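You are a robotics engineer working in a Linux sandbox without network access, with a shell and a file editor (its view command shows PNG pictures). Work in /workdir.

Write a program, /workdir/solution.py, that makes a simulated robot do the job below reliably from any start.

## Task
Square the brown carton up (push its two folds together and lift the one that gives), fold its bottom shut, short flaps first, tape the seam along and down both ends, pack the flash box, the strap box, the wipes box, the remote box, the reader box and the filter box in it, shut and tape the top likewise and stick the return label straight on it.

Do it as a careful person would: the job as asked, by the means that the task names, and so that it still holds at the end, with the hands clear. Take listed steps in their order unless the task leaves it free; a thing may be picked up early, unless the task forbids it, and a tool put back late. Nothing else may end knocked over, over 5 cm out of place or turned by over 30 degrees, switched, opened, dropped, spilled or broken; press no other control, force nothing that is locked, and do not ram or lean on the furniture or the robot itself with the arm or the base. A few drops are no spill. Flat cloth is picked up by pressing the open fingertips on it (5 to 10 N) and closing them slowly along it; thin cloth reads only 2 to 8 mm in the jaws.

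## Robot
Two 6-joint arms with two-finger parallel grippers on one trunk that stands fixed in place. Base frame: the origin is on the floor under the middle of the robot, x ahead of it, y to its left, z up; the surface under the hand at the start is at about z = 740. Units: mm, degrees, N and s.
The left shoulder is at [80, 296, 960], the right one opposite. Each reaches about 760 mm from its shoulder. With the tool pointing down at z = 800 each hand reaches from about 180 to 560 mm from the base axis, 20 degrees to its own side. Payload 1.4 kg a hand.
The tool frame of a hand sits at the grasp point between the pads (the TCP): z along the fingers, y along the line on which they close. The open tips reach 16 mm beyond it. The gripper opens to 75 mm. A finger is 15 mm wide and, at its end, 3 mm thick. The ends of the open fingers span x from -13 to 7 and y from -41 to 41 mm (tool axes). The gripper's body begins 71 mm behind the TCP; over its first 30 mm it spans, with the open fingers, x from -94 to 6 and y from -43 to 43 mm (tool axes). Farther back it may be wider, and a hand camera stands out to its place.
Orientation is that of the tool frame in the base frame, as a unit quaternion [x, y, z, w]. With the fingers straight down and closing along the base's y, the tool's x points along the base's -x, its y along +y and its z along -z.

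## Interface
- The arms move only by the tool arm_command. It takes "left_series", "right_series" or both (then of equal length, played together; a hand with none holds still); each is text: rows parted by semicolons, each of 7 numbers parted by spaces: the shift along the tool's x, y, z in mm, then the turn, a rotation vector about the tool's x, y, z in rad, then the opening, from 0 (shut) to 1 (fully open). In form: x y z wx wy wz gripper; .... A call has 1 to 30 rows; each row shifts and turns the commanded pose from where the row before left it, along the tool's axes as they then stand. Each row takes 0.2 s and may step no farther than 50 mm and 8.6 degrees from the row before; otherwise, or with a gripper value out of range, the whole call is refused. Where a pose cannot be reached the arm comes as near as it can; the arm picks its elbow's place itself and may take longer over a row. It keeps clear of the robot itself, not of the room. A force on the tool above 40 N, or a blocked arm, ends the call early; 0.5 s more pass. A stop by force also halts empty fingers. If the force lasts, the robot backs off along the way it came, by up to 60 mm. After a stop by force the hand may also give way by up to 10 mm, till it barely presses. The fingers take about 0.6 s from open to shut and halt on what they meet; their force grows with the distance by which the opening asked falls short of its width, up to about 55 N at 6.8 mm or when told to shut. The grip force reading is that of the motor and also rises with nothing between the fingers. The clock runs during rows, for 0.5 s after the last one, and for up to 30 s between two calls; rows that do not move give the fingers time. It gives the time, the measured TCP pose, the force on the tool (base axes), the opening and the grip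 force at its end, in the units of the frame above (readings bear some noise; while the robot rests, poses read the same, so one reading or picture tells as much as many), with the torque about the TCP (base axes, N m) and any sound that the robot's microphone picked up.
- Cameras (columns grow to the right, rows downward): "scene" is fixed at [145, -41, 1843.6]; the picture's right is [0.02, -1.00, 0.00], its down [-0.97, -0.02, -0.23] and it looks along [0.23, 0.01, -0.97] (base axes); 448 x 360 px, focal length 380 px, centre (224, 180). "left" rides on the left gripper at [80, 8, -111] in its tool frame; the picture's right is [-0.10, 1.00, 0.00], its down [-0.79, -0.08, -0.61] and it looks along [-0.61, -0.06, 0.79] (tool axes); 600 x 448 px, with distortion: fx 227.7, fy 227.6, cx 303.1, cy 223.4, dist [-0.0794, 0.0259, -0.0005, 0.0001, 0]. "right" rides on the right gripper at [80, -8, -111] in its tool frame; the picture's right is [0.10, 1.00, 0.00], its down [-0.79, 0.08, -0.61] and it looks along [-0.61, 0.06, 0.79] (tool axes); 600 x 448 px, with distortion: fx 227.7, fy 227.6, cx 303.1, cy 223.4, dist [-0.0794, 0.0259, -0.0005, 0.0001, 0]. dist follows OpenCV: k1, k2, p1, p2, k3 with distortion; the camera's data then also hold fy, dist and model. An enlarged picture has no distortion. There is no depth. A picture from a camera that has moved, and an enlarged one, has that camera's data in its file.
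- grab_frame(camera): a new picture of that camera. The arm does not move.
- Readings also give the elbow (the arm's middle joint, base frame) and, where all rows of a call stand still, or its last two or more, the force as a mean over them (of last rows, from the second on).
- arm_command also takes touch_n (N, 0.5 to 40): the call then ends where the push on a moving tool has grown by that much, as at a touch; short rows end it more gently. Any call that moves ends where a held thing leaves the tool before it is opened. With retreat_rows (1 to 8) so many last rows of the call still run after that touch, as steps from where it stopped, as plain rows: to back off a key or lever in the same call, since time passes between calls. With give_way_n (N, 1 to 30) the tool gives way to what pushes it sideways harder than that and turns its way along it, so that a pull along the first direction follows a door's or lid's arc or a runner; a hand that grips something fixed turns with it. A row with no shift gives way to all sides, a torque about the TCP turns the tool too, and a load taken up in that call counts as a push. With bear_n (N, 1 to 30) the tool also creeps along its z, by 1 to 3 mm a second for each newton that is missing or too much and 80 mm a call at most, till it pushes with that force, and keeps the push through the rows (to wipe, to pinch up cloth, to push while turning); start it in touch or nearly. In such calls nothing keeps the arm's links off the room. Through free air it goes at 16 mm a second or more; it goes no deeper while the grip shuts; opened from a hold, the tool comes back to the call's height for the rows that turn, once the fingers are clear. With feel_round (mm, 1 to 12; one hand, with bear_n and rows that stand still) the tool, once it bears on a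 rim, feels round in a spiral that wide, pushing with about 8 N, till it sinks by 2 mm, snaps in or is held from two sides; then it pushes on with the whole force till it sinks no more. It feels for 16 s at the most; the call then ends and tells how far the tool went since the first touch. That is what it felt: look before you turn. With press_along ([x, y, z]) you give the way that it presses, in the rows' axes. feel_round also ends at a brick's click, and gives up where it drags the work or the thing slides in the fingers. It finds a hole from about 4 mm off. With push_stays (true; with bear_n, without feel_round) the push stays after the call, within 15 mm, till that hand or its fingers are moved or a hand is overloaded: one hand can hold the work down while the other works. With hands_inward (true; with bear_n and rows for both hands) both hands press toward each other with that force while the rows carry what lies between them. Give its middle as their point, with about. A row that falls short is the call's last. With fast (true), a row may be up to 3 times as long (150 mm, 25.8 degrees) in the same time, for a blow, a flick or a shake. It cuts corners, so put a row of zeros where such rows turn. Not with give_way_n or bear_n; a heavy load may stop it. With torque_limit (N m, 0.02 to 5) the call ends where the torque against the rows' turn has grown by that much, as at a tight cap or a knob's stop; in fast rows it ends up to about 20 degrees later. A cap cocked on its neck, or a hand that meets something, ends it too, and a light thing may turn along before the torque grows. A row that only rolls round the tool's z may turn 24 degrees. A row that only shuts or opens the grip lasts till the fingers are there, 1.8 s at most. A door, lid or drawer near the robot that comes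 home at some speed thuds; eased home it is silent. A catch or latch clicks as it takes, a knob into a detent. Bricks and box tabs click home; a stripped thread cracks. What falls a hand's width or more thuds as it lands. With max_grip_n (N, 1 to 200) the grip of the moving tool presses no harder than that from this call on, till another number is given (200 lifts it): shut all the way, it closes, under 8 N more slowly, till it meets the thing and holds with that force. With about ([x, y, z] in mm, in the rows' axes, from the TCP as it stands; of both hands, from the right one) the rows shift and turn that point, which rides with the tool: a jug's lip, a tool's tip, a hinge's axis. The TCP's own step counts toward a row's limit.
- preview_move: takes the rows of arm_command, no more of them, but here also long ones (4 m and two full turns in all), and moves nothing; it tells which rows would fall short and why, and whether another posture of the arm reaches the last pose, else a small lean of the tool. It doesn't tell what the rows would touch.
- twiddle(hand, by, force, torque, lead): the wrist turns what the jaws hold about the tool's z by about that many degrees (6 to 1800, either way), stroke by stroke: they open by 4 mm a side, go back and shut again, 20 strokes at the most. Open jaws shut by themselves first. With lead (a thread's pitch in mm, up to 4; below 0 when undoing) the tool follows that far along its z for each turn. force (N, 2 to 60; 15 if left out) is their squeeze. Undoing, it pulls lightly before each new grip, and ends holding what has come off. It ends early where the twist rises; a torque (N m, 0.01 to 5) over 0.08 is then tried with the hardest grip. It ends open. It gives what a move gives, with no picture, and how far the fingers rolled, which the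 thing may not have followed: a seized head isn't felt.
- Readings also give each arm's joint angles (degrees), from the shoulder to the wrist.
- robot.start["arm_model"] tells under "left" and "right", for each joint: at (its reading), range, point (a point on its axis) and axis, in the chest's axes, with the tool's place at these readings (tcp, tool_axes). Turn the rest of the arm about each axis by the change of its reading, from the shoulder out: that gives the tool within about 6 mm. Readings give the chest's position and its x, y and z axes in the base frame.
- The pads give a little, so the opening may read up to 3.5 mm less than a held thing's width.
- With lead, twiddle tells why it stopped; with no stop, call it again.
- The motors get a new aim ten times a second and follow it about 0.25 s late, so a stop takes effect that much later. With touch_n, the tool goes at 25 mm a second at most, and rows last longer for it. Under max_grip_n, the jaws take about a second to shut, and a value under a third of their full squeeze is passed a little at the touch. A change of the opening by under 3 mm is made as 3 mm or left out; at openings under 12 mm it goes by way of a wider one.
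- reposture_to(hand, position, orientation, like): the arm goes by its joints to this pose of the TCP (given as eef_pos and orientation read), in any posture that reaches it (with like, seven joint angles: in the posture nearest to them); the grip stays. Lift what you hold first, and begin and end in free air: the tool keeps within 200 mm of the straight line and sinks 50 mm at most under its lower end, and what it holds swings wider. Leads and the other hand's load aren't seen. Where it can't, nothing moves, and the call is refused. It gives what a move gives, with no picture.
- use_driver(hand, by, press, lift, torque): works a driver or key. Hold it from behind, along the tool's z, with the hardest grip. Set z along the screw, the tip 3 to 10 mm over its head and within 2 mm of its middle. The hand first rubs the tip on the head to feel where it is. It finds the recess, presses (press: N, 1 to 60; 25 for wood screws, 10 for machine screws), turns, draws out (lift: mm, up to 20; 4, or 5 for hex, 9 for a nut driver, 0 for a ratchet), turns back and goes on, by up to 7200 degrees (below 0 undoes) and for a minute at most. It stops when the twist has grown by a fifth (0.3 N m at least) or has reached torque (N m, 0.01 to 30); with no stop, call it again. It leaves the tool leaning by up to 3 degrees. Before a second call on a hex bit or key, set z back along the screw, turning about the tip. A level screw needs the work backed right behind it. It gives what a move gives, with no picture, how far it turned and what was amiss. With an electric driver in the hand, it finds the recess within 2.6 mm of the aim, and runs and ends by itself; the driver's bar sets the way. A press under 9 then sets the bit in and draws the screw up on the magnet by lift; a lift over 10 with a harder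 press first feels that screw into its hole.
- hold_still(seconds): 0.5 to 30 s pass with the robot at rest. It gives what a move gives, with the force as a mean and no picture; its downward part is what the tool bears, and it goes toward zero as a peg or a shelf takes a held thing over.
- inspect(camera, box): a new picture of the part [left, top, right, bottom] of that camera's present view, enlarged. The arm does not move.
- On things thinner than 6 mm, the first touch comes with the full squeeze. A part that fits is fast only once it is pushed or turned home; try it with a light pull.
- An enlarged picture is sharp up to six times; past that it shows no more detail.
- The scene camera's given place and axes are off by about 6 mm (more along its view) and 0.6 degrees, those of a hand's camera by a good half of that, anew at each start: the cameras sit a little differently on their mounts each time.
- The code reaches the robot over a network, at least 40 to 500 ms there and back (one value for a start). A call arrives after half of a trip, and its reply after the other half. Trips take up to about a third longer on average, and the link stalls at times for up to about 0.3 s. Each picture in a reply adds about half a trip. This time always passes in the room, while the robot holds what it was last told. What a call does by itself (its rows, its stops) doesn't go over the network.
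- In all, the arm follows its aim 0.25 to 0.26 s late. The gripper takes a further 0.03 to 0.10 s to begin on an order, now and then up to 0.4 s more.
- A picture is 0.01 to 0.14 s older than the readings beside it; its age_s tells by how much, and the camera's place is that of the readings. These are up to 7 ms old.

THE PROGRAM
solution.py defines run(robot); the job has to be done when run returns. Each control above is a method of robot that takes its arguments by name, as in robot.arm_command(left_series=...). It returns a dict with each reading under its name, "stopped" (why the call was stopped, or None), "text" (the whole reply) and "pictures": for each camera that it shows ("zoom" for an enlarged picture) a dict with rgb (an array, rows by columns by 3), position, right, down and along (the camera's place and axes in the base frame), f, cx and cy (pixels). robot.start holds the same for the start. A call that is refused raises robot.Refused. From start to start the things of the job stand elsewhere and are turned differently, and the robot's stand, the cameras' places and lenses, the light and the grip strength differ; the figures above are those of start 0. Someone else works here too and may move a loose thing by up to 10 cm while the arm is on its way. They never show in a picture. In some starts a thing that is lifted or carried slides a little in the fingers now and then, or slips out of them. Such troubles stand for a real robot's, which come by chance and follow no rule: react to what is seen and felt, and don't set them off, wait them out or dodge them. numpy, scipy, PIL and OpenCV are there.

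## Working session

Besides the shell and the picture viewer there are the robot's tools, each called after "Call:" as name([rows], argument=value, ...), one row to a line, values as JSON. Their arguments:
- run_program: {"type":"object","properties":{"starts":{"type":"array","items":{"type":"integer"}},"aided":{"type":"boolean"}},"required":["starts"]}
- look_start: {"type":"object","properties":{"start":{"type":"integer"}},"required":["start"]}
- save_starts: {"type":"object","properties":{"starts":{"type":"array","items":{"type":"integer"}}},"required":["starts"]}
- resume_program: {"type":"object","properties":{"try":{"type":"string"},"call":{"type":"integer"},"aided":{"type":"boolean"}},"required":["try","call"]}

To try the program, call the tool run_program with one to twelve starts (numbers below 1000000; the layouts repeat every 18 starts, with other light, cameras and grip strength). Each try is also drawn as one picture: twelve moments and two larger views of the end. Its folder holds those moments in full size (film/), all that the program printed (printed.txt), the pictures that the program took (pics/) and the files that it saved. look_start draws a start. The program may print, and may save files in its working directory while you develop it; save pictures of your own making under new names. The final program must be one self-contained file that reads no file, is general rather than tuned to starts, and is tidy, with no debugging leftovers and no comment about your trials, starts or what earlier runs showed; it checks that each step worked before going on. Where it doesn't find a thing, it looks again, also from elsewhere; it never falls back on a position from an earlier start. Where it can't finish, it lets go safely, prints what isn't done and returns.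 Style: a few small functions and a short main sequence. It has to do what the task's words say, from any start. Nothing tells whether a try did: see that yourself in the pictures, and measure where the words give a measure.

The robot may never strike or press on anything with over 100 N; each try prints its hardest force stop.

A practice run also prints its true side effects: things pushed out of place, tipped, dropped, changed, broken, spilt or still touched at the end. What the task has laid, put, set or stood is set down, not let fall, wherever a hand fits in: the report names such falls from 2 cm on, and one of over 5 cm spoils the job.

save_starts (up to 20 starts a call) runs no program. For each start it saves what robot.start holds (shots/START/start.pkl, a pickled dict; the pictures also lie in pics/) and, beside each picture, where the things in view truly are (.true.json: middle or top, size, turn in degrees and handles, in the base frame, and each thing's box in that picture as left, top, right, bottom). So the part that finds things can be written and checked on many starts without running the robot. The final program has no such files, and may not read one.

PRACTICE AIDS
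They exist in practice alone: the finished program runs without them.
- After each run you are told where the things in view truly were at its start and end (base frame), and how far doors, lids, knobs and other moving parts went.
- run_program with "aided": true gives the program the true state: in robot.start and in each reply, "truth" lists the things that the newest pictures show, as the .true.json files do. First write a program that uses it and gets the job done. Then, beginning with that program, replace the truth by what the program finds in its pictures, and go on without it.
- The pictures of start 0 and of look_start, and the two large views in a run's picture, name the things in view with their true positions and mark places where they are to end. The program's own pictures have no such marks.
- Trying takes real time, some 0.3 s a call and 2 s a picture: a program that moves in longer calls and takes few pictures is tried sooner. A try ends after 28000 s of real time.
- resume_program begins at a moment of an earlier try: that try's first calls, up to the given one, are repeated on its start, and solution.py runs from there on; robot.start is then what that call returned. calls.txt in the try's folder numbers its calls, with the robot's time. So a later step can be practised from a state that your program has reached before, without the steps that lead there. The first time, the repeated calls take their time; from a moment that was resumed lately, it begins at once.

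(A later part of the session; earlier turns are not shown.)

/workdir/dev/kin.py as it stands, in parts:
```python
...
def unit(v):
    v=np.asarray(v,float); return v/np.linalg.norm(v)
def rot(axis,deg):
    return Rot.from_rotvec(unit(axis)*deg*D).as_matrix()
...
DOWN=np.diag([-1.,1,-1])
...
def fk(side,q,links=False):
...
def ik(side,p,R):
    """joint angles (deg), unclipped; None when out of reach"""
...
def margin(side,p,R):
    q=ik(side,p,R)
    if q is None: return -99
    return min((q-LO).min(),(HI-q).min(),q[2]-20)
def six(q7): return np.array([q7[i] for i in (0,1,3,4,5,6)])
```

```bash
cd /workdir; cat > dev/lib.py <<'E'
import numpy as np, pickle, os, sys
from kin import *
np.set_printoptions(precision=1,suppress=True,linewidth=200)
def V(*a): return np.array(a,float)
def frame(z,y=None,x=None):
    z=unit(z)
    if y is not None:
        x=unit(np.cross(y,z))
    else:
        x=unit(np.asarray(x,float)-z*(z@np.asarray(x,float)))
    return np.column_stack([x,np.cross(z,x),z])
def rv(R): return Rot.from_matrix(R).as_rotvec()
class Bot:
    def __init__(s,robot):
        s.r=robot; s.last=dict(robot.start); s.cmd={}; s.grip={}; s.pics=[]; s.logf=open('log.txt','w'); s.truth={}
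        s.n=0
        if 'left_eef_pos' not in s.last: s.call('hold_still',seconds=0.5)
        for h in('left','right'):
            s.cmd[h]=s.pose(h); w=s.last[h+'_gripper_width']
            s.grip[h]=0. if s.last[h+'_grip_force']>8 else w/75.
    def log(s,*a):
        print(*a,file=s.logf,flush=True)
    def call(s,name,**k):
        r=getattr(s.r,name)(**k); s.n+=1
        if 't' in r: s.last=r
        if 'truth' in r:
            for t in r['truth']: s.truth[t['name']]=t
        return r
    def pose(s,h): return np.array(s.last[h+'_eef_pos']),Rot.from_quat(s.last[h+'_orientation']).as_matrix()
    def q(s,h): return six(s.last[h+'_joint angles'])
    def F(s,h): return np.array(s.last[h+'_wrist_force'])
    def width(s,h): return s.last[h+'_gripper_width']
    def report(s,tag,hs):
        for h in hs:
            p,R=s.pose(h)
            extra={k:v for k,v in s.last.items() if not k.startswith(('left','right','chest')) and k not in('t','text','stopped','pictures','truth')}
            s.log(f"#{s.n} t={s.last['t']} {tag} {h[0]} p{p} e{p-s.cmd[h][0]} r{rv(R@s.cmd[h][1].T)/D} F{s.F(h)} w{s.width(h)} q{np.round(s.q(h)).astype(int)}",s.last['stopped'] or '',extra or '')
    def play(s,paths,tag='',**opt):
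        """paths: hand -> list of (p,R,g), one per row"""
        n=max(len(v) for v in paths.values())
        for i in range(0,n,30):
            k={}
            for h,path in paths.items():
                p0,R0=s.cmd[h]; rows=[]
                for j in range(i,min(n,i+30)):
                    p,R,g=path[min(j,len(path)-1)]
                    rows.append(' '.join('%.3f'%v for v in R0.T@(p-p0))+' '+' '.join('%.5f'%v for v in rv(R0.T@R))+' %.3f'%g)
                    p0,R0=p,R
                s.cmd[h]=(p0,R0); s.grip[h]=g; k[h+'_series']=';'.join(rows)
            r=s.call('arm_command',**k,**opt)
            s.report(tag,paths)
            if r['stopped']:
                for h in paths: s.cmd[h]=s.pose(h)
                return r['stopped']
    def line(s,h,way,step=30,turn=7):
        p0,R0=s.cmd[h]; g0=s.grip[h]; out=[]
        for w in way:
            p,R,g=(list(w)+[None,None])[:3]
            p=p0 if p is None else np.asarray(p,float); R=R0 if R is None else R; g=g0 if g is None else g
            r=rv(R0.T@R)
            n=int(max(1,np.ceil(np.linalg.norm(p-p0)/step),np.ceil(np.linalg.norm(r)/D/turn)))
            out+=[(p0+(p-p0)*k/n,R0@Rot.from_rotvec(r*k/n).as_matrix(),g) for k in range(1,n+1)]
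            p0,R0,g0=p,R,g
        return out
    def move(s,h,p=None,R=None,g=None,step=30,turn=7,tag='',**opt):
        return s.play({h:s.line(h,[(p,R,g)],step,turn)},tag,**opt)
    def by(s,h,d,**k): return s.move(h,s.cmd[h][0]+np.asarray(d,float),**k)
    def both(s,l,r,step=30,turn=7,tag='',**opt):
        return s.play({'left':s.line('left',l,step,turn),'right':s.line('right',r,step,turn)},tag,**opt)
    def jline(s,h,p,R,g=None):
        q0=ik(h,*s.cmd[h]); q1=ik(h,np.asarray(p,float),R)
        if margin(h,np.asarray(p,float),R)<0: s.log('UNREACHABLE',h,p,q1)
        n=int(np.abs(q1-q0).max()/5)+2
        return s.line(h,[(*fk(h,q0+(q1-q0)*k/n),g) for k in range(1,n+1)],45,8.4)
    def jmove(s,h,p,R,g=None,tag='j'): return s.play({h:s.jline(h,p,R,g)},tag)
    def grab(s,cam):
        pic=s.call('grab_frame',camera=cam)['pictures'][cam]; s.keep(cam,pic); return pic
    def zoom(s,cam,box):
        pic=s.call('inspect',camera=cam,box=[int(v) for v in box])['pictures']['zoom']; s.keep(cam+'z',pic); return pic
    def keep(s,cam,pic):
        s.pics.append(dict(pic,cam=cam,n=s.n,state={k:v for k,v in s.last.items() if k not in('pictures','text','truth')},truth=dict(s.truth)))
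        pickle.dump(s.pics[-1],open(f'p{s.n:03d}_{cam}.pkl','wb'))
    def view(s,p,r=200):
        c=s.r.start['pictures']['scene'] if 'scene' in s.r.start.get('pictures',{}) else getattr(s,'scene',None)
        if c is None: c=s.scene=s.grab('scene')
        u,v=project(c,p); d=r*c['f']/np.linalg.norm(p-c['position'])
        return s.zoom('scene',[max(0,u-d*1.24),max(0,v-d),min(448,u+d*1.24),min(360,v+d)])
def project(c,P):
    d=np.asarray(P,float)-c['position']; z=d@c['along']; x=d@c['right']/z; y=d@c['down']/z
    if 'dist' in c:
        k1,k2,p1,p2,k3=c['dist']; r=x*x+y*y; f=1+k1*r+k2*r*r+k3*r**3
        x,y=x*f+2*p1*x*y+p2*(r+2*x*x),y*f+p1*(r+2*y*y)+2*p2*x*y
    return np.stack([c['cx']+c['f']*x,c['cy']+c.get('fy',c['f'])*y],-1)
def ray(c,uv):
    uv=np.asarray(uv,float); x=(uv[...,0]-c['cx'])/c['f']; y=(uv[...,1]-c['cy'])/c.get('fy',c['f'])
    if 'dist' in c:
        k1,k2,p1,p2,k3=c['dist']; x0,y0=x,y
        for _ in range(12):
            r=x*x+y*y; f=1+k1*r+k2*r*r+k3*r**3
            x,y=(x0-2*p1*x*y-p2*(r+2*x*x))/f,(y0-p1*(r+2*y*y)-2*p2*x*y)/f
    return x[...,None]*c['right']+y[...,None]*c['down']+c['along']
def onz(c,uv,z):
    d=ray(c,uv); return c['position']+d*((z-c['position'][2])/d[...,2])[...,None]
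E
cat > solution.py <<'E'
import sys; sys.path.insert(0,'/workdir/dev')
import exp
def run(robot): exp.run(robot)
E
cat > dev/exp.py <<'E'
from lib import *
def run(robot):
    b=Bot(robot); b.log(os.getcwd())
    # gun at (525,-155) yaw 10 in start 3
    b.jmove('right',V(520,-150,900),rot(Y,-20)@DOWN,0)
    b.grab('right'); b.grab('scene')
    b.move('right',V(560,-150,860),rot(Y,-20)@DOWN,1); b.grab('right')
    b.jmove('right',V(600,-110,860),rot(Y,-25)@DOWN,1); b.grab('right')
    b.view(V(640,-130,770),60)
    b.view(V(540,-130,770),90)
    b.jmove('right',V(380,-200,900),DOWN,1); b.grab('right')
    b.view(V(640,-130,770),60)
    b.view(V(540,-130,770),90)
    # hands face each other
    b.jmove('right',V(400,-60,1050),frame(V(.5,1,0),x=-Z),1)
    b.jmove('left',V(400,260,1050),frame(V(.5,-1,0),x=-Z),1)
    b.grab('left'); b.grab('right'); b.grab('scene')
    b.view(V(380,-110,1050),110)
    b.move('right',V(400,-60,1050),frame(V(.5,1,0),x=-Z)@rot(Z,-90),1)
    b.view(V(380,-110,1050),130); b.grab('left')
    b.move('right',g=0);b.move('right',g=0)
    b.view(V(380,-110,1050),130); b.grab('left'); b.grab('right')
E
```

```text
(no output)
```

Call:
run_program(starts=[3], aided=true)

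```text
start 3: the program ran to its end; ended at 39 s after 27 calls; force stops 0; side effects: none; picture: runs/006_start3/film.png
truly, at the start (base frame, mm): brown carton middle [500.0, 205.0, 742.0], turned -90.0 degrees; flash box middle [448.0, 382.0, 764.0], turned 95.0 degrees; brown carton inside top [455.0, 205.0, 818.0], turned -90.0 degrees; strap box middle [439.0, 472.0, 760.0], turned 95.0 degrees; wipes box middle [652.0, 401.0, 758.0], turned 95.0 degrees; remote box middle [651.0, 492.0, 757.0], turned 95.0 degrees; reader box middle [549.0, 482.0, 755.0], turned 95.0 degrees; filter box middle [552.0, 392.0, 754.0], turned 95.0 degrees; return label middle [574.0, -310.0, 815.0], turned -90.0 degrees; brown carton back bottom flap middle [411.0, 55.0, 751.0], turned to 0.0 degrees (shut 90.0, open 0.0); brown carton front bottom flap middle [411.0, 205.0, 742.0], turned to 0.0 degrees (shut 90.0, open 0.0); brown carton back wall middle [500.0, 55.0, 751.0], turned to 178.0 degrees (shut 90.0, open 0.0); brown carton left bottom flap middle [415.0, 240.0, 748.0], turned to 0.0 degrees (shut 90.0, open 0.0); brown carton left wall middle [500.0, 240.0, 748.0], turned to 2.0 degrees (shut 90.0, open 0.0); brown carton back top flap middle [589.0, 55.0, 751.0], turned to 0.0 degrees (shut 90.0, open 0.0); red tape gun middle [525.0, -155.0, 769.0], turned 10.0 degrees
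truly, at the end (base frame, mm): flash box middle [448.0, 382.0, 764.0], turned 95.0 degrees; brown carton inside top [455.0, 205.0, 818.0], turned -90.0 degrees; strap box middle [439.0, 472.0, 760.0], turned 95.0 degrees; wipes box middle [652.0, 401.0, 758.0], turned 95.0 degrees; remote box middle [651.0, 492.0, 757.0], turned 95.0 degrees; reader box middle [549.0, 482.0, 755.0], turned 95.0 degrees; filter box middle [552.0, 392.0, 754.0], turned 95.0 degrees; return label middle [574.0, -310.0, 815.0], turned -90.0 degrees; brown carton left bottom flap middle [415.0, 240.0, 748.0], turned to 0.0 degrees (shut 90.0, open 0.0); brown carton front bottom flap middle [411.0, 205.0, 742.0], turned to 0.0 degrees (shut 90.0, open 0.0); brown carton left wall middle [500.0, 240.0, 748.0], turned to 2.0 degrees (shut 90.0, open 0.0); brown carton back bottom flap middle [411.0, 55.0, 751.0], turned to 0.0 degrees (shut 90.0, open 0.0); red tape gun middle [525.0, -155.0, 769.0], turned 10.0 degrees; brown carton back wall middle [500.0, 55.0, 751.0], turned to 178.0 degrees (shut 90.0, open 0.0); brown carton left top flap middle [585.0, 240.0, 748.0], turned to 0.0 degrees (shut 90.0, open 0.0); brown carton front top flap middle [589.0, 205.0, 742.0], turned to 0.0 degrees (shut 90.0, open 0.0)
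truly, parts that move: brown carton back bottom flap turns from 90 (shut) to 0 (open) degrees: 0 at the start, 0 to 0 on the way, 0 at the end; brown carton front bottom flap turns from 90 (shut) to 0 (open) degrees: 0 at the start, 0 to 0 on the way, 0 at the end; brown carton back wall turns from 90 (shut) to 0 (open) degrees: 178 at the start, 178 to 178 on the way, 178 at the end; brown carton left bottom flap turns from 90 (shut) to 0 (open) degrees: 0 at the start, 0 to 0 on the way, 0 at the end; brown carton left wall turns from 90 (shut) to 0 (open) degrees: 2 at the start, 2 to 2 on the way, 2 at the end; brown carton back top flap turns from 90 (shut) to 0 (open) degrees: 0 at the start, 0 to 0 on the way, 0 at the end; brown carton right wall turns from 90 (shut) to 0 (open) degrees: 2 at the start, 2 to 2 on the way, 2 at the end; brown carton right top flap turns from 90 (shut) to 0 (open) degrees: -0 at the start, -0 to -0 on the way, -0 at the end
```

```bash
cd /workdir; d=$(ls -d runs/* | tail -1); ls $d $d/*/ | head -70 | tr '\n' ' '; cat $d/log.txt; ls
```

```text
runs/006_start3: calls.txt film film.png log.txt p002_right.pkl p003_scene.pkl p005_right.pkl p007_right.pkl p008_scenez.pkl p009_scenez.pkl p011_right.pkl p012_scenez.pkl p013_scenez.pkl p016_left.pkl p017_right.pkl p018_scene.pkl p019_scenez.pkl p021_scenez.pkl p022_left.pkl p025_scenez.pkl p026_left.pkl p027_right.pkl pics printed.txt solution.py  runs/006_start3/film/: 00_0s.png 01_3s.png 02_3s.png 03_9s.png 04_14s.png 05_21s.png 06_21s.png 07_27s.png 08_28s.png 09_34s.png 10_34s.png 11_39s.png  runs/006_start3/pics/: 000_left.json 000_left.png 000_right.json 000_right.png 000_scene.json 000_scene.png 002_right.json 002_right.png 003_scene.json 003_scene.png 005_right.json 005_right.png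 007_right.json 007_right.png 008_zoom.json 008_zoom.png 010_zoom.json 010_zoom.png 012_right.json 012_right.png 014_zoom.json 014_zoom.png 015_zoom.json 015_zoom.png 020_left.json 020_left.png 021_right.json 021_right.png /workdir/runs/006_start3
#1 t=2.4 j r p[ 518.6 -149.9  900. ] e[-1.4  0.1 -0. ] r[ 0.4 -0.  -0.2] F[0.7 0.6 0.1] w0.0 q[19 40 68 53 96 18]  
#4 t=4.9  r p[ 558.9 -149.8  861.6] e[-1.1  0.2  1.6] r[ 0.  -0.  -0.2] F[-4.4 -0.5 -0.4] w75.0 q[17 53 55 53 96 16]  
#6 t=7.8 j r p[ 599.7 -111.6  860.6] e[-0.3 -1.6  0.6] r[-0.1  0.4 -0. ] F[-1.6  0.3  0.4] w75.0 q[20 69 24 64 98 18]  
#10 t=13.5 j r p[ 382.  -198.8  898.4] e[ 2.   1.2 -1.6] r[-0.3 -0.2 -0.1] F[ 1.6  0.8 -0.4] w75.0 q[16 26 92 62 90 16]  
#14 t=20.8 j r p[ 401.9  -60.9 1048.2] e[ 1.9 -0.9 -1.8] r[ 0.3  0.6 -0.2] F[-1.   0.5  0.3] w75.0 q[ 19  -6 141 -45  45   1]  
#15 t=26.9 j l p[ 400.4  259.6 1049.6] e[ 0.4 -0.4 -0.4] r[0.2 0.1 0.3] F[-0.2 -0.4 -0.2] w75.0 q[-22  -6 139 -40   5  -3]  
#20 t=32.8  r p[ 400.1  -60.5 1051. ] e[ 0.1 -0.5  1. ] r[0.3 0.3 0.2] F[ 0.2 -0.1  0.5] w75.0 q[ 26  -6 152 -57  52 -90]  
#23 t=35.5  r p[ 400.2  -60.6 1050.5] e[ 0.2 -0.6  0.5] r[ 0.2  0.  -0.2] F[ 0.  -0.4 -0.1] w0.0 q[ 26  -6 153 -57  53 -90]  
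#24 t=36.6  r p[ 400.2  -60.6 1050.5] e[ 0.2 -0.6  0.5] r[ 0.2  0.  -0.2] F[ 0.1  0.  -0.9] w0.0 q[ 26  -6 153 -57  53 -90]  
dev
pics
runs
shots
solution.py
start0
tools
```

```bash
cd /workdir; cat > tools/pm.py <<'E'
#!/usr/bin/env python3
"""pm.py [-r run] [-c cols] [-s scale] [-k cam] [n ...]: montage of saved pictures of a run -> pics/m.png"""
import sys,glob,pickle,argparse,os
from PIL import Image, ImageDraw
a=argparse.ArgumentParser(); a.add_argument('-r');a.add_argument('-c',type=int,default=3);a.add_argument('-s',type=float,default=1);a.add_argument('-k');a.add_argument('-o',default='m');a.add_argument('-g',type=float,default=0.75);a.add_argument('n',nargs='*')
a=a.parse_args()
d=sorted(glob.glob('/workdir/runs/*'))[-1] if not a.r else glob.glob(f'/workdir/runs/{int(a.r):03d}_*')[0]
fs=sorted(glob.glob(d+'/p[0-9]*.pkl'),key=lambda f:int(os.path.basename(f)[1:].split('_')[0]))
num=lambda f:int(os.path.basename(f)[1:].split('_')[0])
if a.k: fs=[f for f in fs if any(f.endswith('_'+k+'.pkl') for k in a.k.split(','))]
if a.n:
    def ok(n):
        for s in a.n:
            if '-' in s:
                lo,hi=s.split('-')
                if int(lo)<=n<=int(hi): return True
            elif int(s)==n: return True
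    fs=[f for f in fs if ok(num(f))]
import numpy as np
ims=[Image.fromarray((255*(pickle.load(open(f,'rb'))['rgb']/255.)**a.g).astype('uint8')) for f in fs]
H=int(360*a.s)
ims=[i.resize((int(i.width*H/i.height),H),Image.LANCZOS) for i in ims]
W=max(i.width for i in ims)
m=Image.new('RGB',(W*min(a.c,len(ims)),H*((len(ims)+a.c-1)//a.c))); dr=ImageDraw.Draw(m)
for k,i in enumerate(ims):
    xy=((k%a.c)*W,(k//a.c)*H); m.paste(i,xy); dr.text((xy[0]+2,xy[1]+2),os.path.basename(fs[k])[1:-4],fill=(0,255,255))
m.save(f'/workdir/pics/{a.o}.png'); print(d,m.size,len(ims))
E
chmod +x tools/pm.py; tools/pm.py -c 3 -s 1.1 1-13; tools/pm.py -o m2 -c 3 -s 1.1 14-30
```

```text
/workdir/runs/006_start3 (1590, 1188) 9
/workdir/runs/006_start3 (1590, 1188) 9
```

View /workdir/pics/m.png

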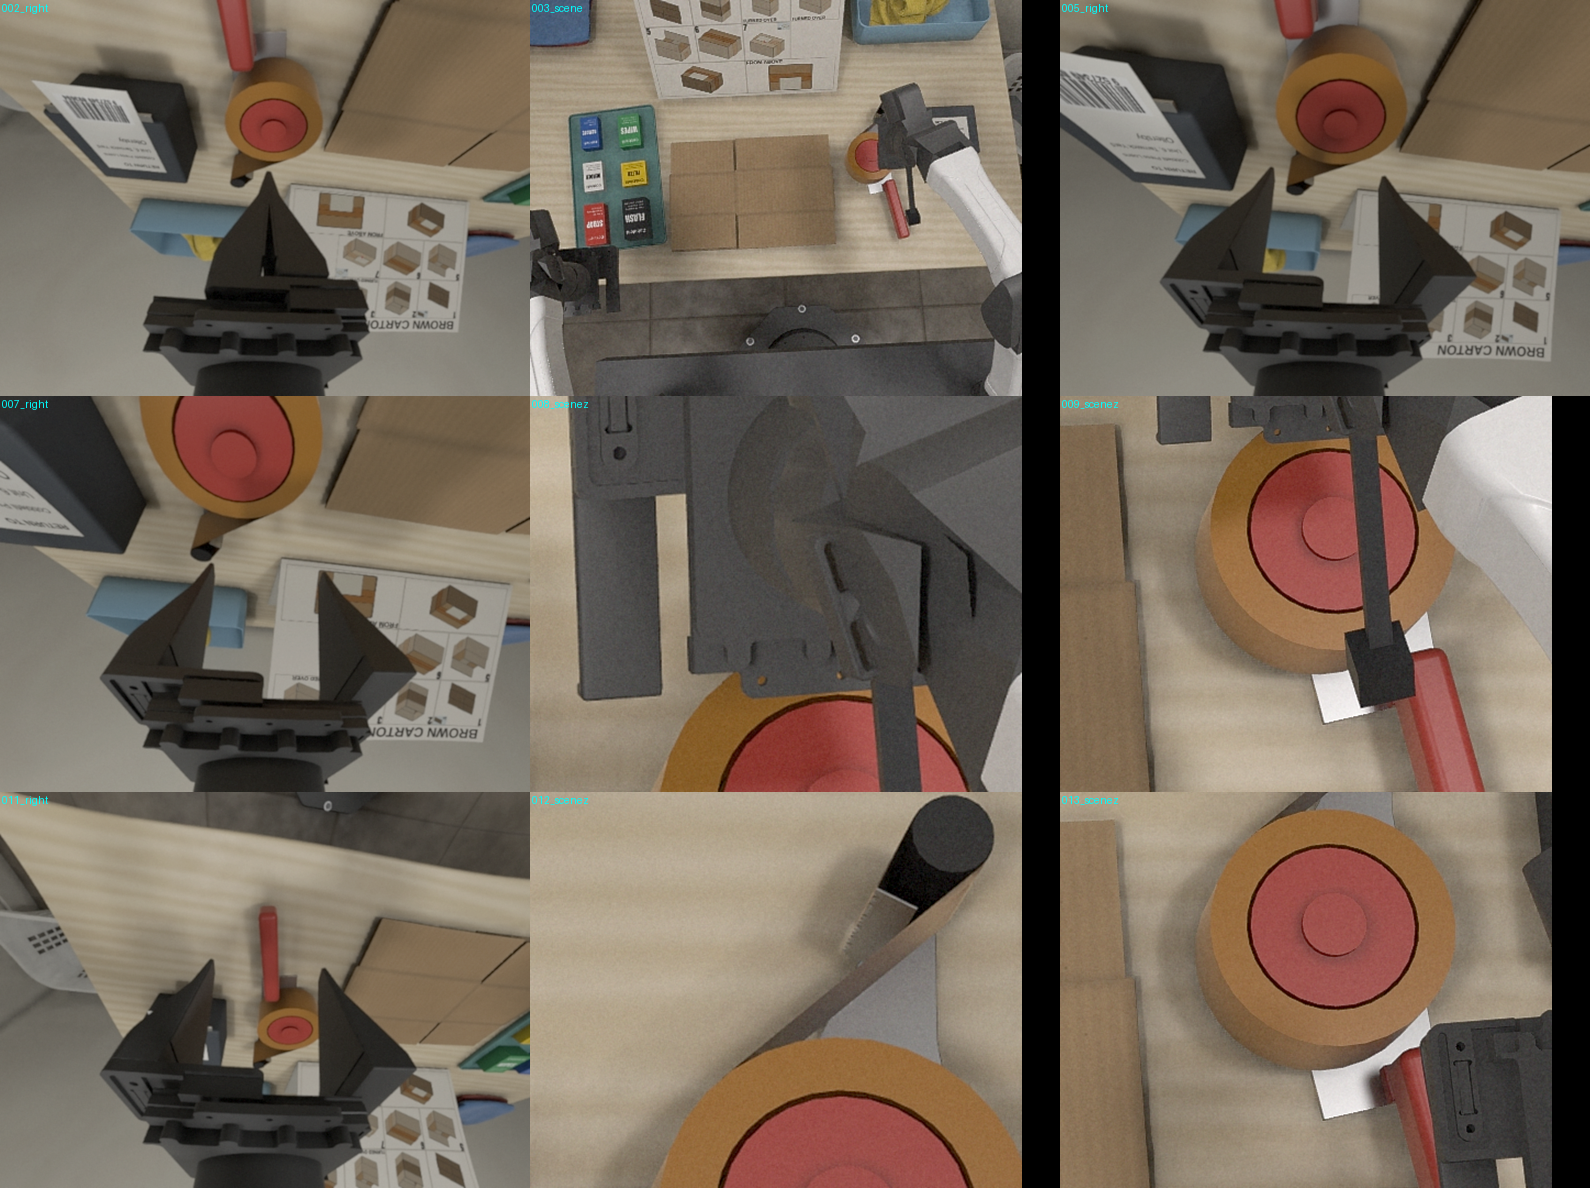

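View /workdir/pics/m2.png

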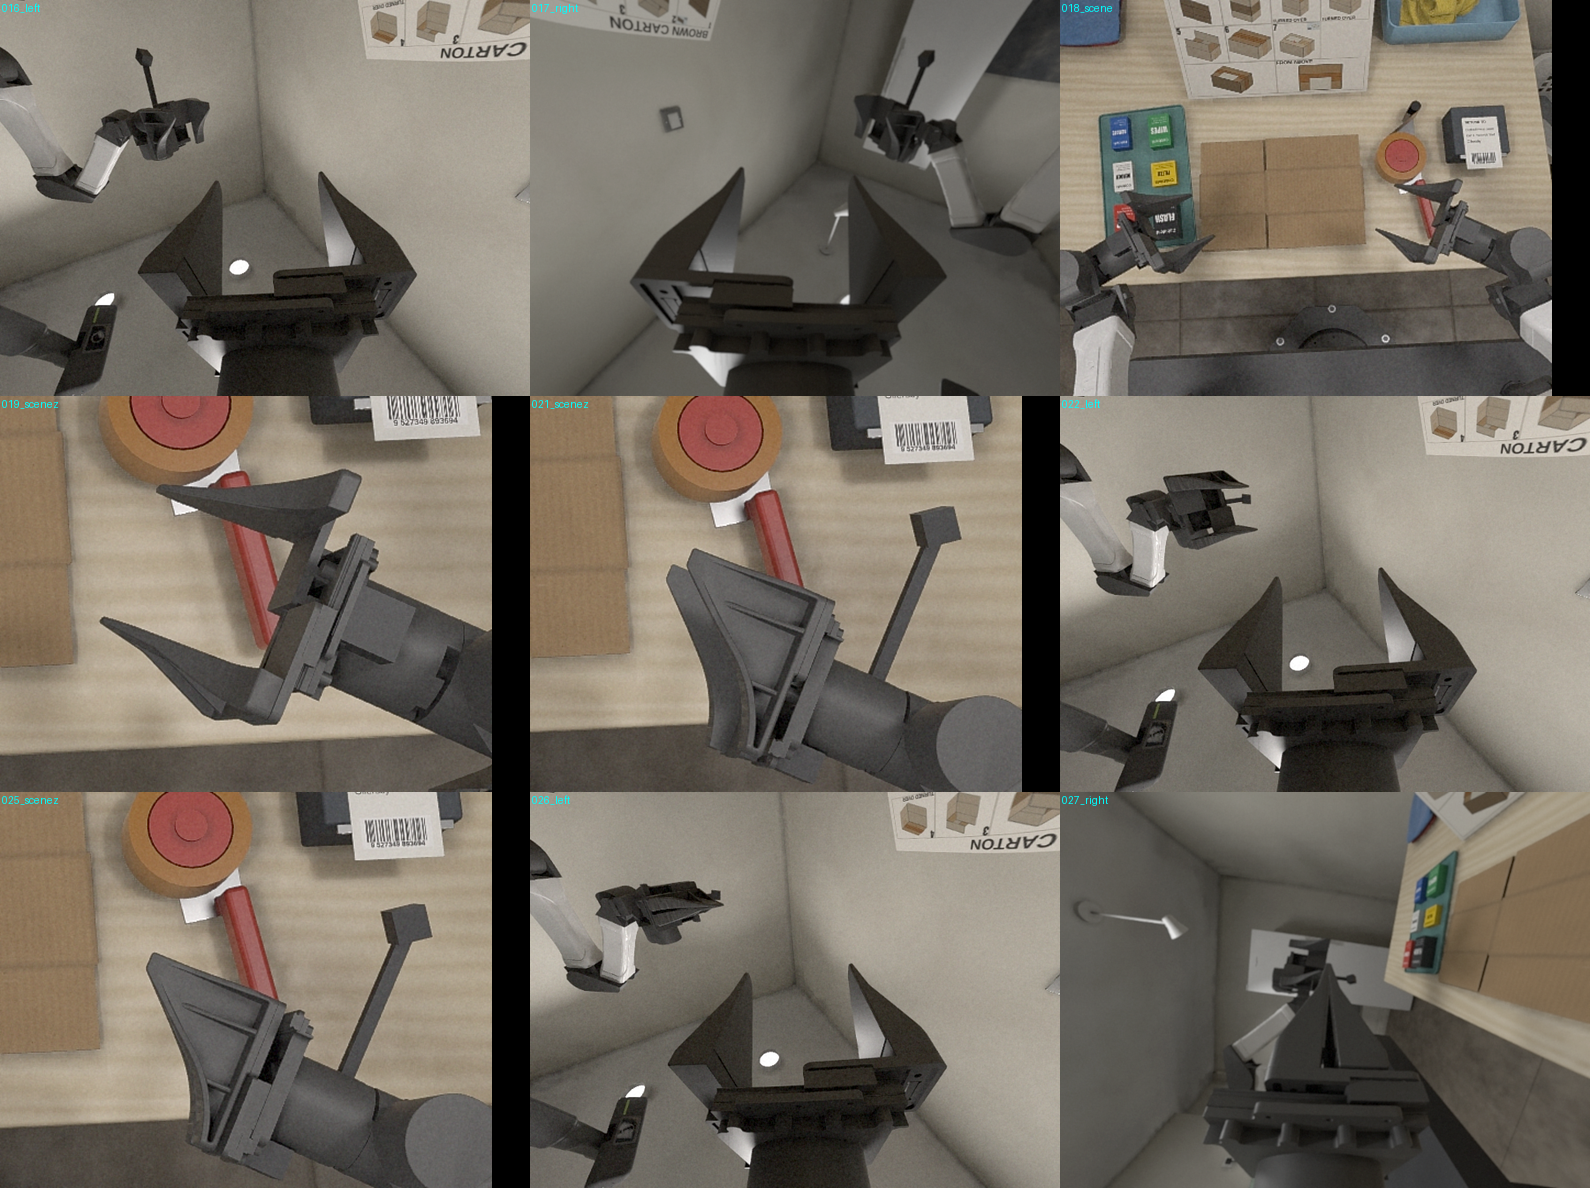

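```bash
cd /workdir; cat > dev/exp.py <<'E'
from lib import *
CAM={'left':(V(80,8,-111),V(-.61,-.06,.79)),'right':(V(80,-8,-111),V(-.61,.06,.79))}
def run(robot):
    b=Bot(robot)
    rng=np.random.default_rng(1)
    T={t['name']:t for t in robot.start['truth']}
    c=V(*T['brown carton']['centre'])
    park={'left':(V(200,520,1000),rot(Z,50)@DOWN),'right':(V(200,-520,1000),rot(Z,-50)@DOWN)}
    b.play({h:b.jline(h,*park[h]) for h in park})
    b.grab('scene')
    for dx in(0,250):
        for dy in(250,0,-250): b.view(c+V(dx,dy-50,0),170)
    for h in('right','left'):
        n=0
        while n<30:
            q=rng.uniform([-30,-20,30,-60,30,-110],[70,80,150,85,150,110])
            p,R=fk(h,q)
            cp=p+R@CAM[h][0]; al=R@CAM[h][1]
            if not(880<p[2]<1100 and 250<p[0]<560 and -330<p[1]<400) or cp[2]<860 or al[2]>-.25: continue
            tgt=c+V(150,0,0)
            if unit(tgt-cp)@unit(al+R[:,0]*.3)<.88: continue
            path=b.jline(h,p,R)
            if min(w[0][2] for w in path)<860 or max(w[0][0] for w in path)>620: continue
            b.play({h:path}); b.call('hold_still',seconds=.5); b.grab(h); b.zoom(h,[120,0,480,268]); n+=1
        b.jmove(h,V(300,park[h][0][1]*.6,1000),DOWN)
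        b.jmove(h,*park[h])
E
```

```text
(no output)
```

Call:
run_program(starts=[3], aided=true)

```text
start 3: the program ran to its end; ended at 508 s after 264 calls; force stops 0; side effects: none; picture: runs/007_start3/film.png
truly, at the start (base frame, mm): brown carton middle [500.0, 205.0, 742.0], turned -90.0 degrees; flash box middle [448.0, 382.0, 764.0], turned 95.0 degrees; brown carton inside top [455.0, 205.0, 818.0], turned -90.0 degrees; strap box middle [439.0, 472.0, 760.0], turned 95.0 degrees; wipes box middle [652.0, 401.0, 758.0], turned 95.0 degrees; remote box middle [651.0, 492.0, 757.0], turned 95.0 degrees; reader box middle [549.0, 482.0, 755.0], turned 95.0 degrees; filter box middle [552.0, 392.0, 754.0], turned 95.0 degrees; return label middle [574.0, -310.0, 815.0], turned -90.0 degrees; brown carton back bottom flap middle [411.0, 55.0, 751.0], turned to 0.0 degrees (shut 90.0, open 0.0); brown carton front bottom flap middle [411.0, 205.0, 742.0], turned to 0.0 degrees (shut 90.0, open 0.0); brown carton back wall middle [500.0, 55.0, 751.0], turned to 178.0 degrees (shut 90.0, open 0.0); brown carton left bottom flap middle [415.0, 240.0, 748.0], turned to 0.0 degrees (shut 90.0, open 0.0); brown carton left wall middle [500.0, 240.0, 748.0], turned to 2.0 degrees (shut 90.0, open 0.0); brown carton back top flap middle [589.0, 55.0, 751.0], turned to 0.0 degrees (shut 90.0, open 0.0); red tape gun middle [525.0, -155.0, 769.0], turned 10.0 degrees
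truly, at the end (base frame, mm): brown carton middle [500.0, 205.0, 742.0], turned -90.0 degrees; flash box middle [448.0, 382.0, 764.0], turned 95.0 degrees; brown carton inside top [455.0, 205.0, 818.0], turned -90.0 degrees; strap box middle [439.0, 472.0, 760.0], turned 95.0 degrees; wipes box middle [652.0, 401.0, 758.0], turned 95.0 degrees; remote box middle [651.0, 492.0, 757.0], turned 95.0 degrees; reader box middle [549.0, 482.0, 755.0], turned 95.0 degrees; filter box middle [552.0, 392.0, 754.0], turned 95.0 degrees; return label middle [574.0, -310.0, 815.0], turned -90.0 degrees; brown carton left bottom flap middle [415.0, 240.0, 748.0], turned to 0.0 degrees (shut 90.0, open 0.0); loan tray middle [548.0, 436.0, 746.0], turned 95.0 degrees
truly, parts that move: brown carton back bottom flap turns from 90 (shut) to 0 (open) degrees: 0 at the start, 0 to 0 on the way, 0 at the end; brown carton front bottom flap turns from 90 (shut) to 0 (open) degrees: 0 at the start, 0 to 0 on the way, 0 at the end; brown carton back wall turns from 90 (shut) to 0 (open) degrees: 178 at the start, 178 to 178 on the way, 178 at the end; brown carton left bottom flap turns from 90 (shut) to 0 (open) degrees: 0 at the start, 0 to 0 on the way, 0 at the end; brown carton left wall turns from 90 (shut) to 0 (open) degrees: 2 at the start, 2 to 2 on the way, 2 at the end; brown carton back top flap turns from 90 (shut) to 0 (open) degrees: 0 at the start, 0 to 0 on the way, 0 at the end; brown carton right top flap turns from 90 (shut) to 0 (open) degrees: -0 at the start, -0 to -0 on the way, -0 at the end; brown carton front top flap turns from 90 (shut) to 0 (open) degrees: 0 at the start, 0 to 0 on the way, 0 at the end
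```

```bash
cd /workdir; d=$(ls -d runs/* | tail -1); grep -v 'F\[.*\] w[0-9.]* q\[[^]]*\]  $' $d/log.txt | head; tools/pm.py -c 6 -s 0.5 -k rightz,scenez
```

```text
/workdir/runs/007_start3 (1446, 1080) 36
```

View /workdir/pics/m.png

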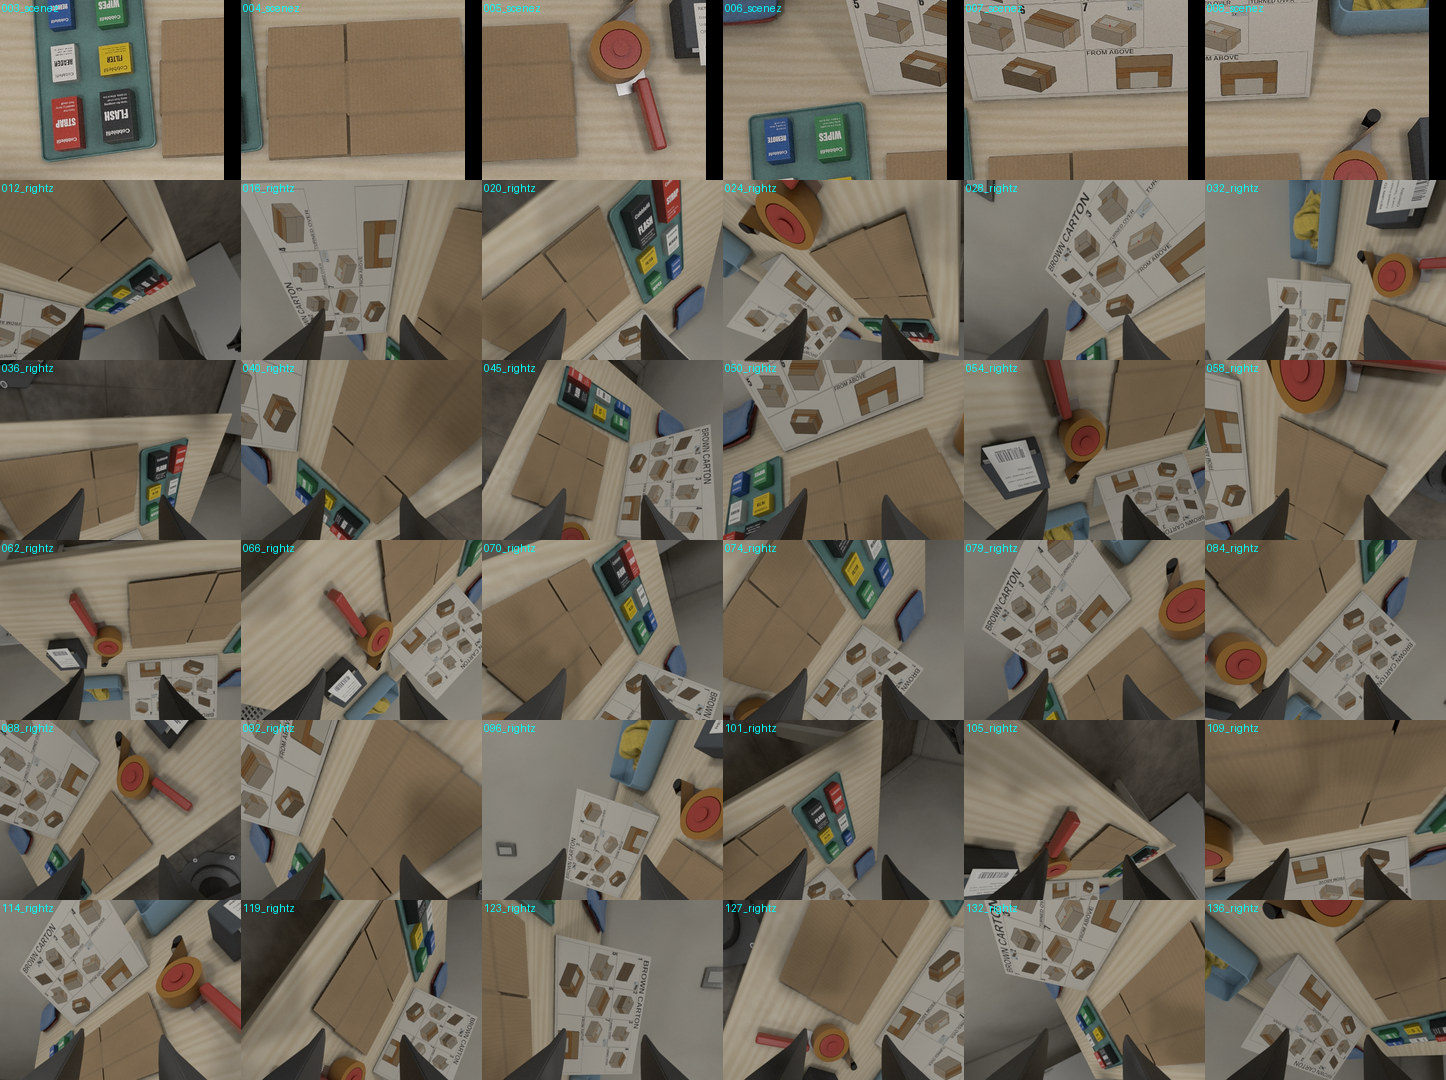

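```bash
cd /workdir; cat > dev/ba0.py <<'E'
import sys,glob,cv2,pickle
sys.path.insert(0,'/workdir/dev')
from lib import *
def load(run,kinds):
    d=glob.glob(f'/workdir/runs/{run:03d}_*')[0]
    P=[pickle.load(open(f,'rb')) for f in sorted(glob.glob(d+'/p[0-9]*.pkl'))]
    return [p for p in P if p['cam'] in kinds]
def rectify(c,o,ex,ey,w,h):
    G=o+np.arange(w)[None,:,None]*ex+np.arange(h)[:,None,None]*ey
    uv=project(c,G).astype('float32'); z=(G-c['position'])@c['along']
    ok=(z>30)&(uv[...,0]>3)&(uv[...,0]<c['rgb'].shape[1]-4)&(uv[...,1]>3)&(uv[...,1]<c['rgb'].shape[0]-4)
    im=cv2.remap(c['rgb'],uv[...,0],uv[...,1],cv2.INTER_LINEAR)
    return im,ok,uv
if __name__=='__main__':
    P=load(7,['scenez','rightz','leftz'])
    sift=cv2.SIFT_create(contrastThreshold=0.02)
    planes=[(V(900,650,760),V(0,-1,0),V(-1,0,0),1150,650),(V(900,500,1100),V(0,-1,0),unit(V(-.45,0,-.89)),800,450)]
    feats=[]
    for c in P:
        fs=[]
        for pl in planes:
            im,ok,uv=rectify(c,*pl)
            g=cv2.cvtColor(im,cv2.COLOR_RGB2GRAY); g=np.clip(g*(128/np.median(g[ok]) if ok.any() else 1),0,255).astype('uint8')
            k,d=sift.detectAndCompute(g,cv2.erode(ok.astype('uint8'),np.ones((9,9))))
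            if d is None: fs.append(None); continue
            xy=np.array([a.pt for a in k]); G=pl[0]+xy[:,:1]*pl[1]+xy[:,1:]*pl[2]
            fs.append((project(c,G),d,xy))
        feats.append(fs)
    M=[]
    bf=cv2.BFMatcher()
    for i in range(len(P)):
        for j in range(i):
            if P[i]['cam']==P[j]['cam']=='scenez': continue
            for a,b in zip(feats[i],feats[j]):
                if a is None or b is None or len(b[1])<8 or len(a[1])<8: continue
                m=[x for x,y in bf.knnMatch(a[1],b[1],k=2) if x.distance<.72*y.distance]
                if len(m)<8: continue
                ia=[x.queryIdx for x in m]; ib=[x.trainIdx for x in m]
                H,inl=cv2.findHomography(a[2][ia],b[2][ib],cv2.RANSAC,4)
                if H is None or inl.sum()<9: continue
                inl=inl.ravel()>0
                if np.median(np.linalg.norm(a[2][ia][inl]-b[2][ib][inl],axis=1))>250: continue
                M.append((i,j,a[0][ia][inl],b[0][ib][inl]))
    print(len(M),sum(len(m[2]) for m in M))
    pickle.dump(M,open('/workdir/dev/M7.pkl','wb'))
E
time python3 dev/ba0.py
cat > dev/ba1.py <<'E'
from ba0 import *
from scipy.optimize import least_squares
from scipy.sparse import lil_matrix
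P=load(7,['scenez','rightz','leftz']); M=pickle.load(open('/workdir/dev/M7.pkl','rb'))
rng=np.random.default_rng(0)
idx=[0 if p['cam']=='scenez' else i-5 for i,p in enumerate(P)]; N=max(idx)+1
I=[];J=[];A=[];B=[];CA=[];CB=[]
for i,j,a,b in M:
    k=rng.permutation(len(a))[:25]
    I+=[idx[i]]*len(k);J+=[idx[j]]*len(k);A.append(ray(P[i],a[k]));B.append(ray(P[j],b[k]))
I=np.array(I);J=np.array(J);A=np.vstack(A);B=np.vstack(B)
A/=np.linalg.norm(A,axis=1)[:,None];B/=np.linalg.norm(B,axis=1)[:,None]
C=np.array([P[5+k]['position'] for k in range(N)])
def geo(x):
    x=x.reshape(N,6); R=Rot.from_rotvec(x[:,3:]*D).as_matrix(); c=C+x[:,:3]
    a=np.einsum('nij,nj->ni',R[I],A);b=np.einsum('nij,nj->ni',R[J],B); n=np.cross(a,b); nn=np.linalg.norm(n,axis=1)
    d=c[J]-c[I]; ta=np.sum(np.cross(d,b)*n,1)/nn**2; tb=np.sum(np.cross(d,a)*n,1)/nn**2
    return np.sum(d*n,1)/nn,ta,tb,c[I]+a*ta[:,None]
def res(x):
    e,ta,tb,_=geo(x)
    x=x.reshape(N,6)
    return np.r_[e/np.hypot(ta,tb)*1000,(x/[20,20,20,5,5,5]).ravel()*.3]
S=lil_matrix((len(I)+6*N,6*N),dtype=int)
for k in range(6): S[np.arange(len(I)),I*6+k]=1;S[np.arange(len(I)),J*6+k]=1
S[len(I)+np.arange(6*N),np.arange(6*N)]=1
x=np.zeros(6*N)
for fs in(20,5,1):
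    for it in range(12):
        r=res(x); Jm=np.zeros((len(r),6*N))
        from scipy.optimize._numdiff import approx_derivative,group_columns
        Jm=approx_derivative(res,x,abs_step=1e-4,method='2-point',sparsity=(S,group_columns(S)))
        w=1/(1+(r/fs)**2); w[len(I):]=1
        import scipy.sparse as sp
        H=(Jm.T@sp.diags(w)@Jm).toarray(); x=x-np.linalg.solve(H,Jm.T@(w*r))
    print(fs,np.median(abs(r[:len(I)])))
cov=np.linalg.inv(H)
pickle.dump((x.reshape(N,6),H),open('/workdir/dev/X7.pkl','wb'))
cnt=np.bincount(np.r_[I,J],minlength=N)
for k in range(0,N,2):
    p=P[5+k]; print(k,p['cam'],x.reshape(N,6)[k],cnt[k],np.round(six(p['state'][p['cam'][:-1]+'_joint angles'])) if k else '')
E
cd dev; time python3 ba1.py
```

```text
2693 114999
20 246.34713309047532
5 41.73474754346322
1 31.177698822836213
0 scenez [  -95.6  -206.2 -1103.8   -56.8   -10.1  -118.7] 3843 
2 rightz [-305.2  -20.9 -307.7  -45.9  -14.2 -156.3] 1976 [ 40.  34.  85.   8. 111. -58.]
4 rightz [-105.6   72.8 -293.4  -46.7   -2.3 -153.4] 1479 [ 37.  -4. 120.  25.  95. -17.]
6 rightz [-183.7   65.5 -464.   -56.6   -7.8 -148.4] 1619 [ 42.  10.  87.  47. 130. -56.]
8 rightz [-238.  -100.1 -335.8  -52.5  -11.8 -142.9] 1306 [ 54.  33.  77.  40. 103. -64.]
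10 rightz [-189.2 -204.4 -333.8  -49.6   -8.8 -131.5] 2406 [  65.   43.   91.    8.  139. -108.]
12 rightz [-231.7   29.2 -340.1  -47.1  -13.7 -155.7] 1630 [ 42.  22.  91.  47. 100. -61.]
14 rightz [ -35.8  173.5 -326.9  -49.    -0.  -158.1] 1370 [-24. -11. 127.  44.  49.  19.]
16 rightz [-120.9 -247.4 -457.2  -55.5  -13.2 -122.9] 2260 [46. 27. 60. 53. 92. 93.]
18 rightz [-165.4  -25.8 -393.1  -54.   -11.2 -145.6] 2122 [16. 10. 97. 32. 66. 60.]
20 rightz [-198.4  -99.6 -311.4  -46.5   -9.3 -144.4] 2212 [ 59.  33.  92.  25. 122. -67.]
22 rightz [  12.2 -323.3 -449.7  -47.4  -12.3 -117. ] 971 [65. 35. 49. 52. 92. 89.]
24 rightz [-172.6 -184.7 -228.2  -47.8   -3.4 -137.2] 1817 [ 42.  43.  72.  34. 104.  49.]
26 rightz [ -47.8   -1.8 -308.3  -45.6   -2.1 -147.1] 1504 [ 15.  -8. 145.   2.  57.  74.]
28 rightz [-199.3  -96.3 -448.7  -57.2  -14.4 -136.1] 1962 [22. 24. 67. 71. 78. 87.]
30 rightz [-262.8   76.9 -388.9  -55.6  -11.8 -156.8] 1880 [ 21.  33.  50.  64.  83. -23.]
32 leftz [ -84.5 -147.1 -331.5  -47.9   -6.9 -136.4] 1784 [ 36.  -4. 122.  15.  96.  75.]
34 leftz [  -3.5 -268.5 -352.2  -46.2   -5.2 -124.7] 2100 [ 38.  -8. 106.  77. 128.  63.]
36 leftz [  77.1  201.4 -305.8  -73.9  -10.2 -101. ] 561 [ 25.  60.  39.  78. 100. -77.]
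38 leftz [ -85.9  -68.8 -225.7  -28.1  -11.2 -147.6] 1460 [ 53.  33.  85.  42. 122.  61.]
40 leftz [  17.8  -14.1 -359.4  -42.2   -5.  -143.9] 2245 [ 66.  17.  80.  68. 121. 102.]
42 leftz [-231.4 -372.1 -367.   -51.4  -11.  -109.2] 1883 [-6. 36. 70. 66. 57. 38.]
44 leftz [-177.9 -284.8 -515.5  -64.3  -15.2 -114.4] 2417 [ 47.  -1. 105.  48. 141. -99.]
46 leftz [-226.6 -335.4 -392.   -54.   -13.  -113.8] 2295 [ 22.  33.  54.  67. 102. -12.]
48 leftz [-305.2 -118.2 -394.2  -63.9  -13.2 -136.8] 1990 [ 25.  29.  68.  49. 106. 106.]
50 leftz [-325.4 -262.   233.6  -55.9  -24.3  -86.4] 1726 [ -2.  26.  82.  51.  78. -78.]
52 leftz [-131.2 -104.1  128.7  -44.7   -4.8 -100.7] 2073 [-12.  31.  78.  51.  58.  -7.]
54 leftz [  18.4 -104.9 -246.   -30.2   -3.4 -142.6] 1236 [ 61.  21.  98.  75. 124. 100.]
56 leftz [ -98.3 -430.2 -371.5  -47.4  -13.3 -109. ] 2313 [ 34. -18. 136.  26. 126. -62.]
58 leftz [ -36.4 -224.7 -326.5  -45.    -6.8 -130.3] 2138 [ 46.  10.  98.  57. 111.  30.]
60 leftz [-176.7 -313.7 -378.2  -57.8  -10.9 -118.3] 1230 [ 44.  20. 107.  59. 135. -62.]
real	0m58.728s
user	1m14.561s
sys	0m2.157s

real	1m29.551s
user	1m29.268s
sys	0m0.536s
```

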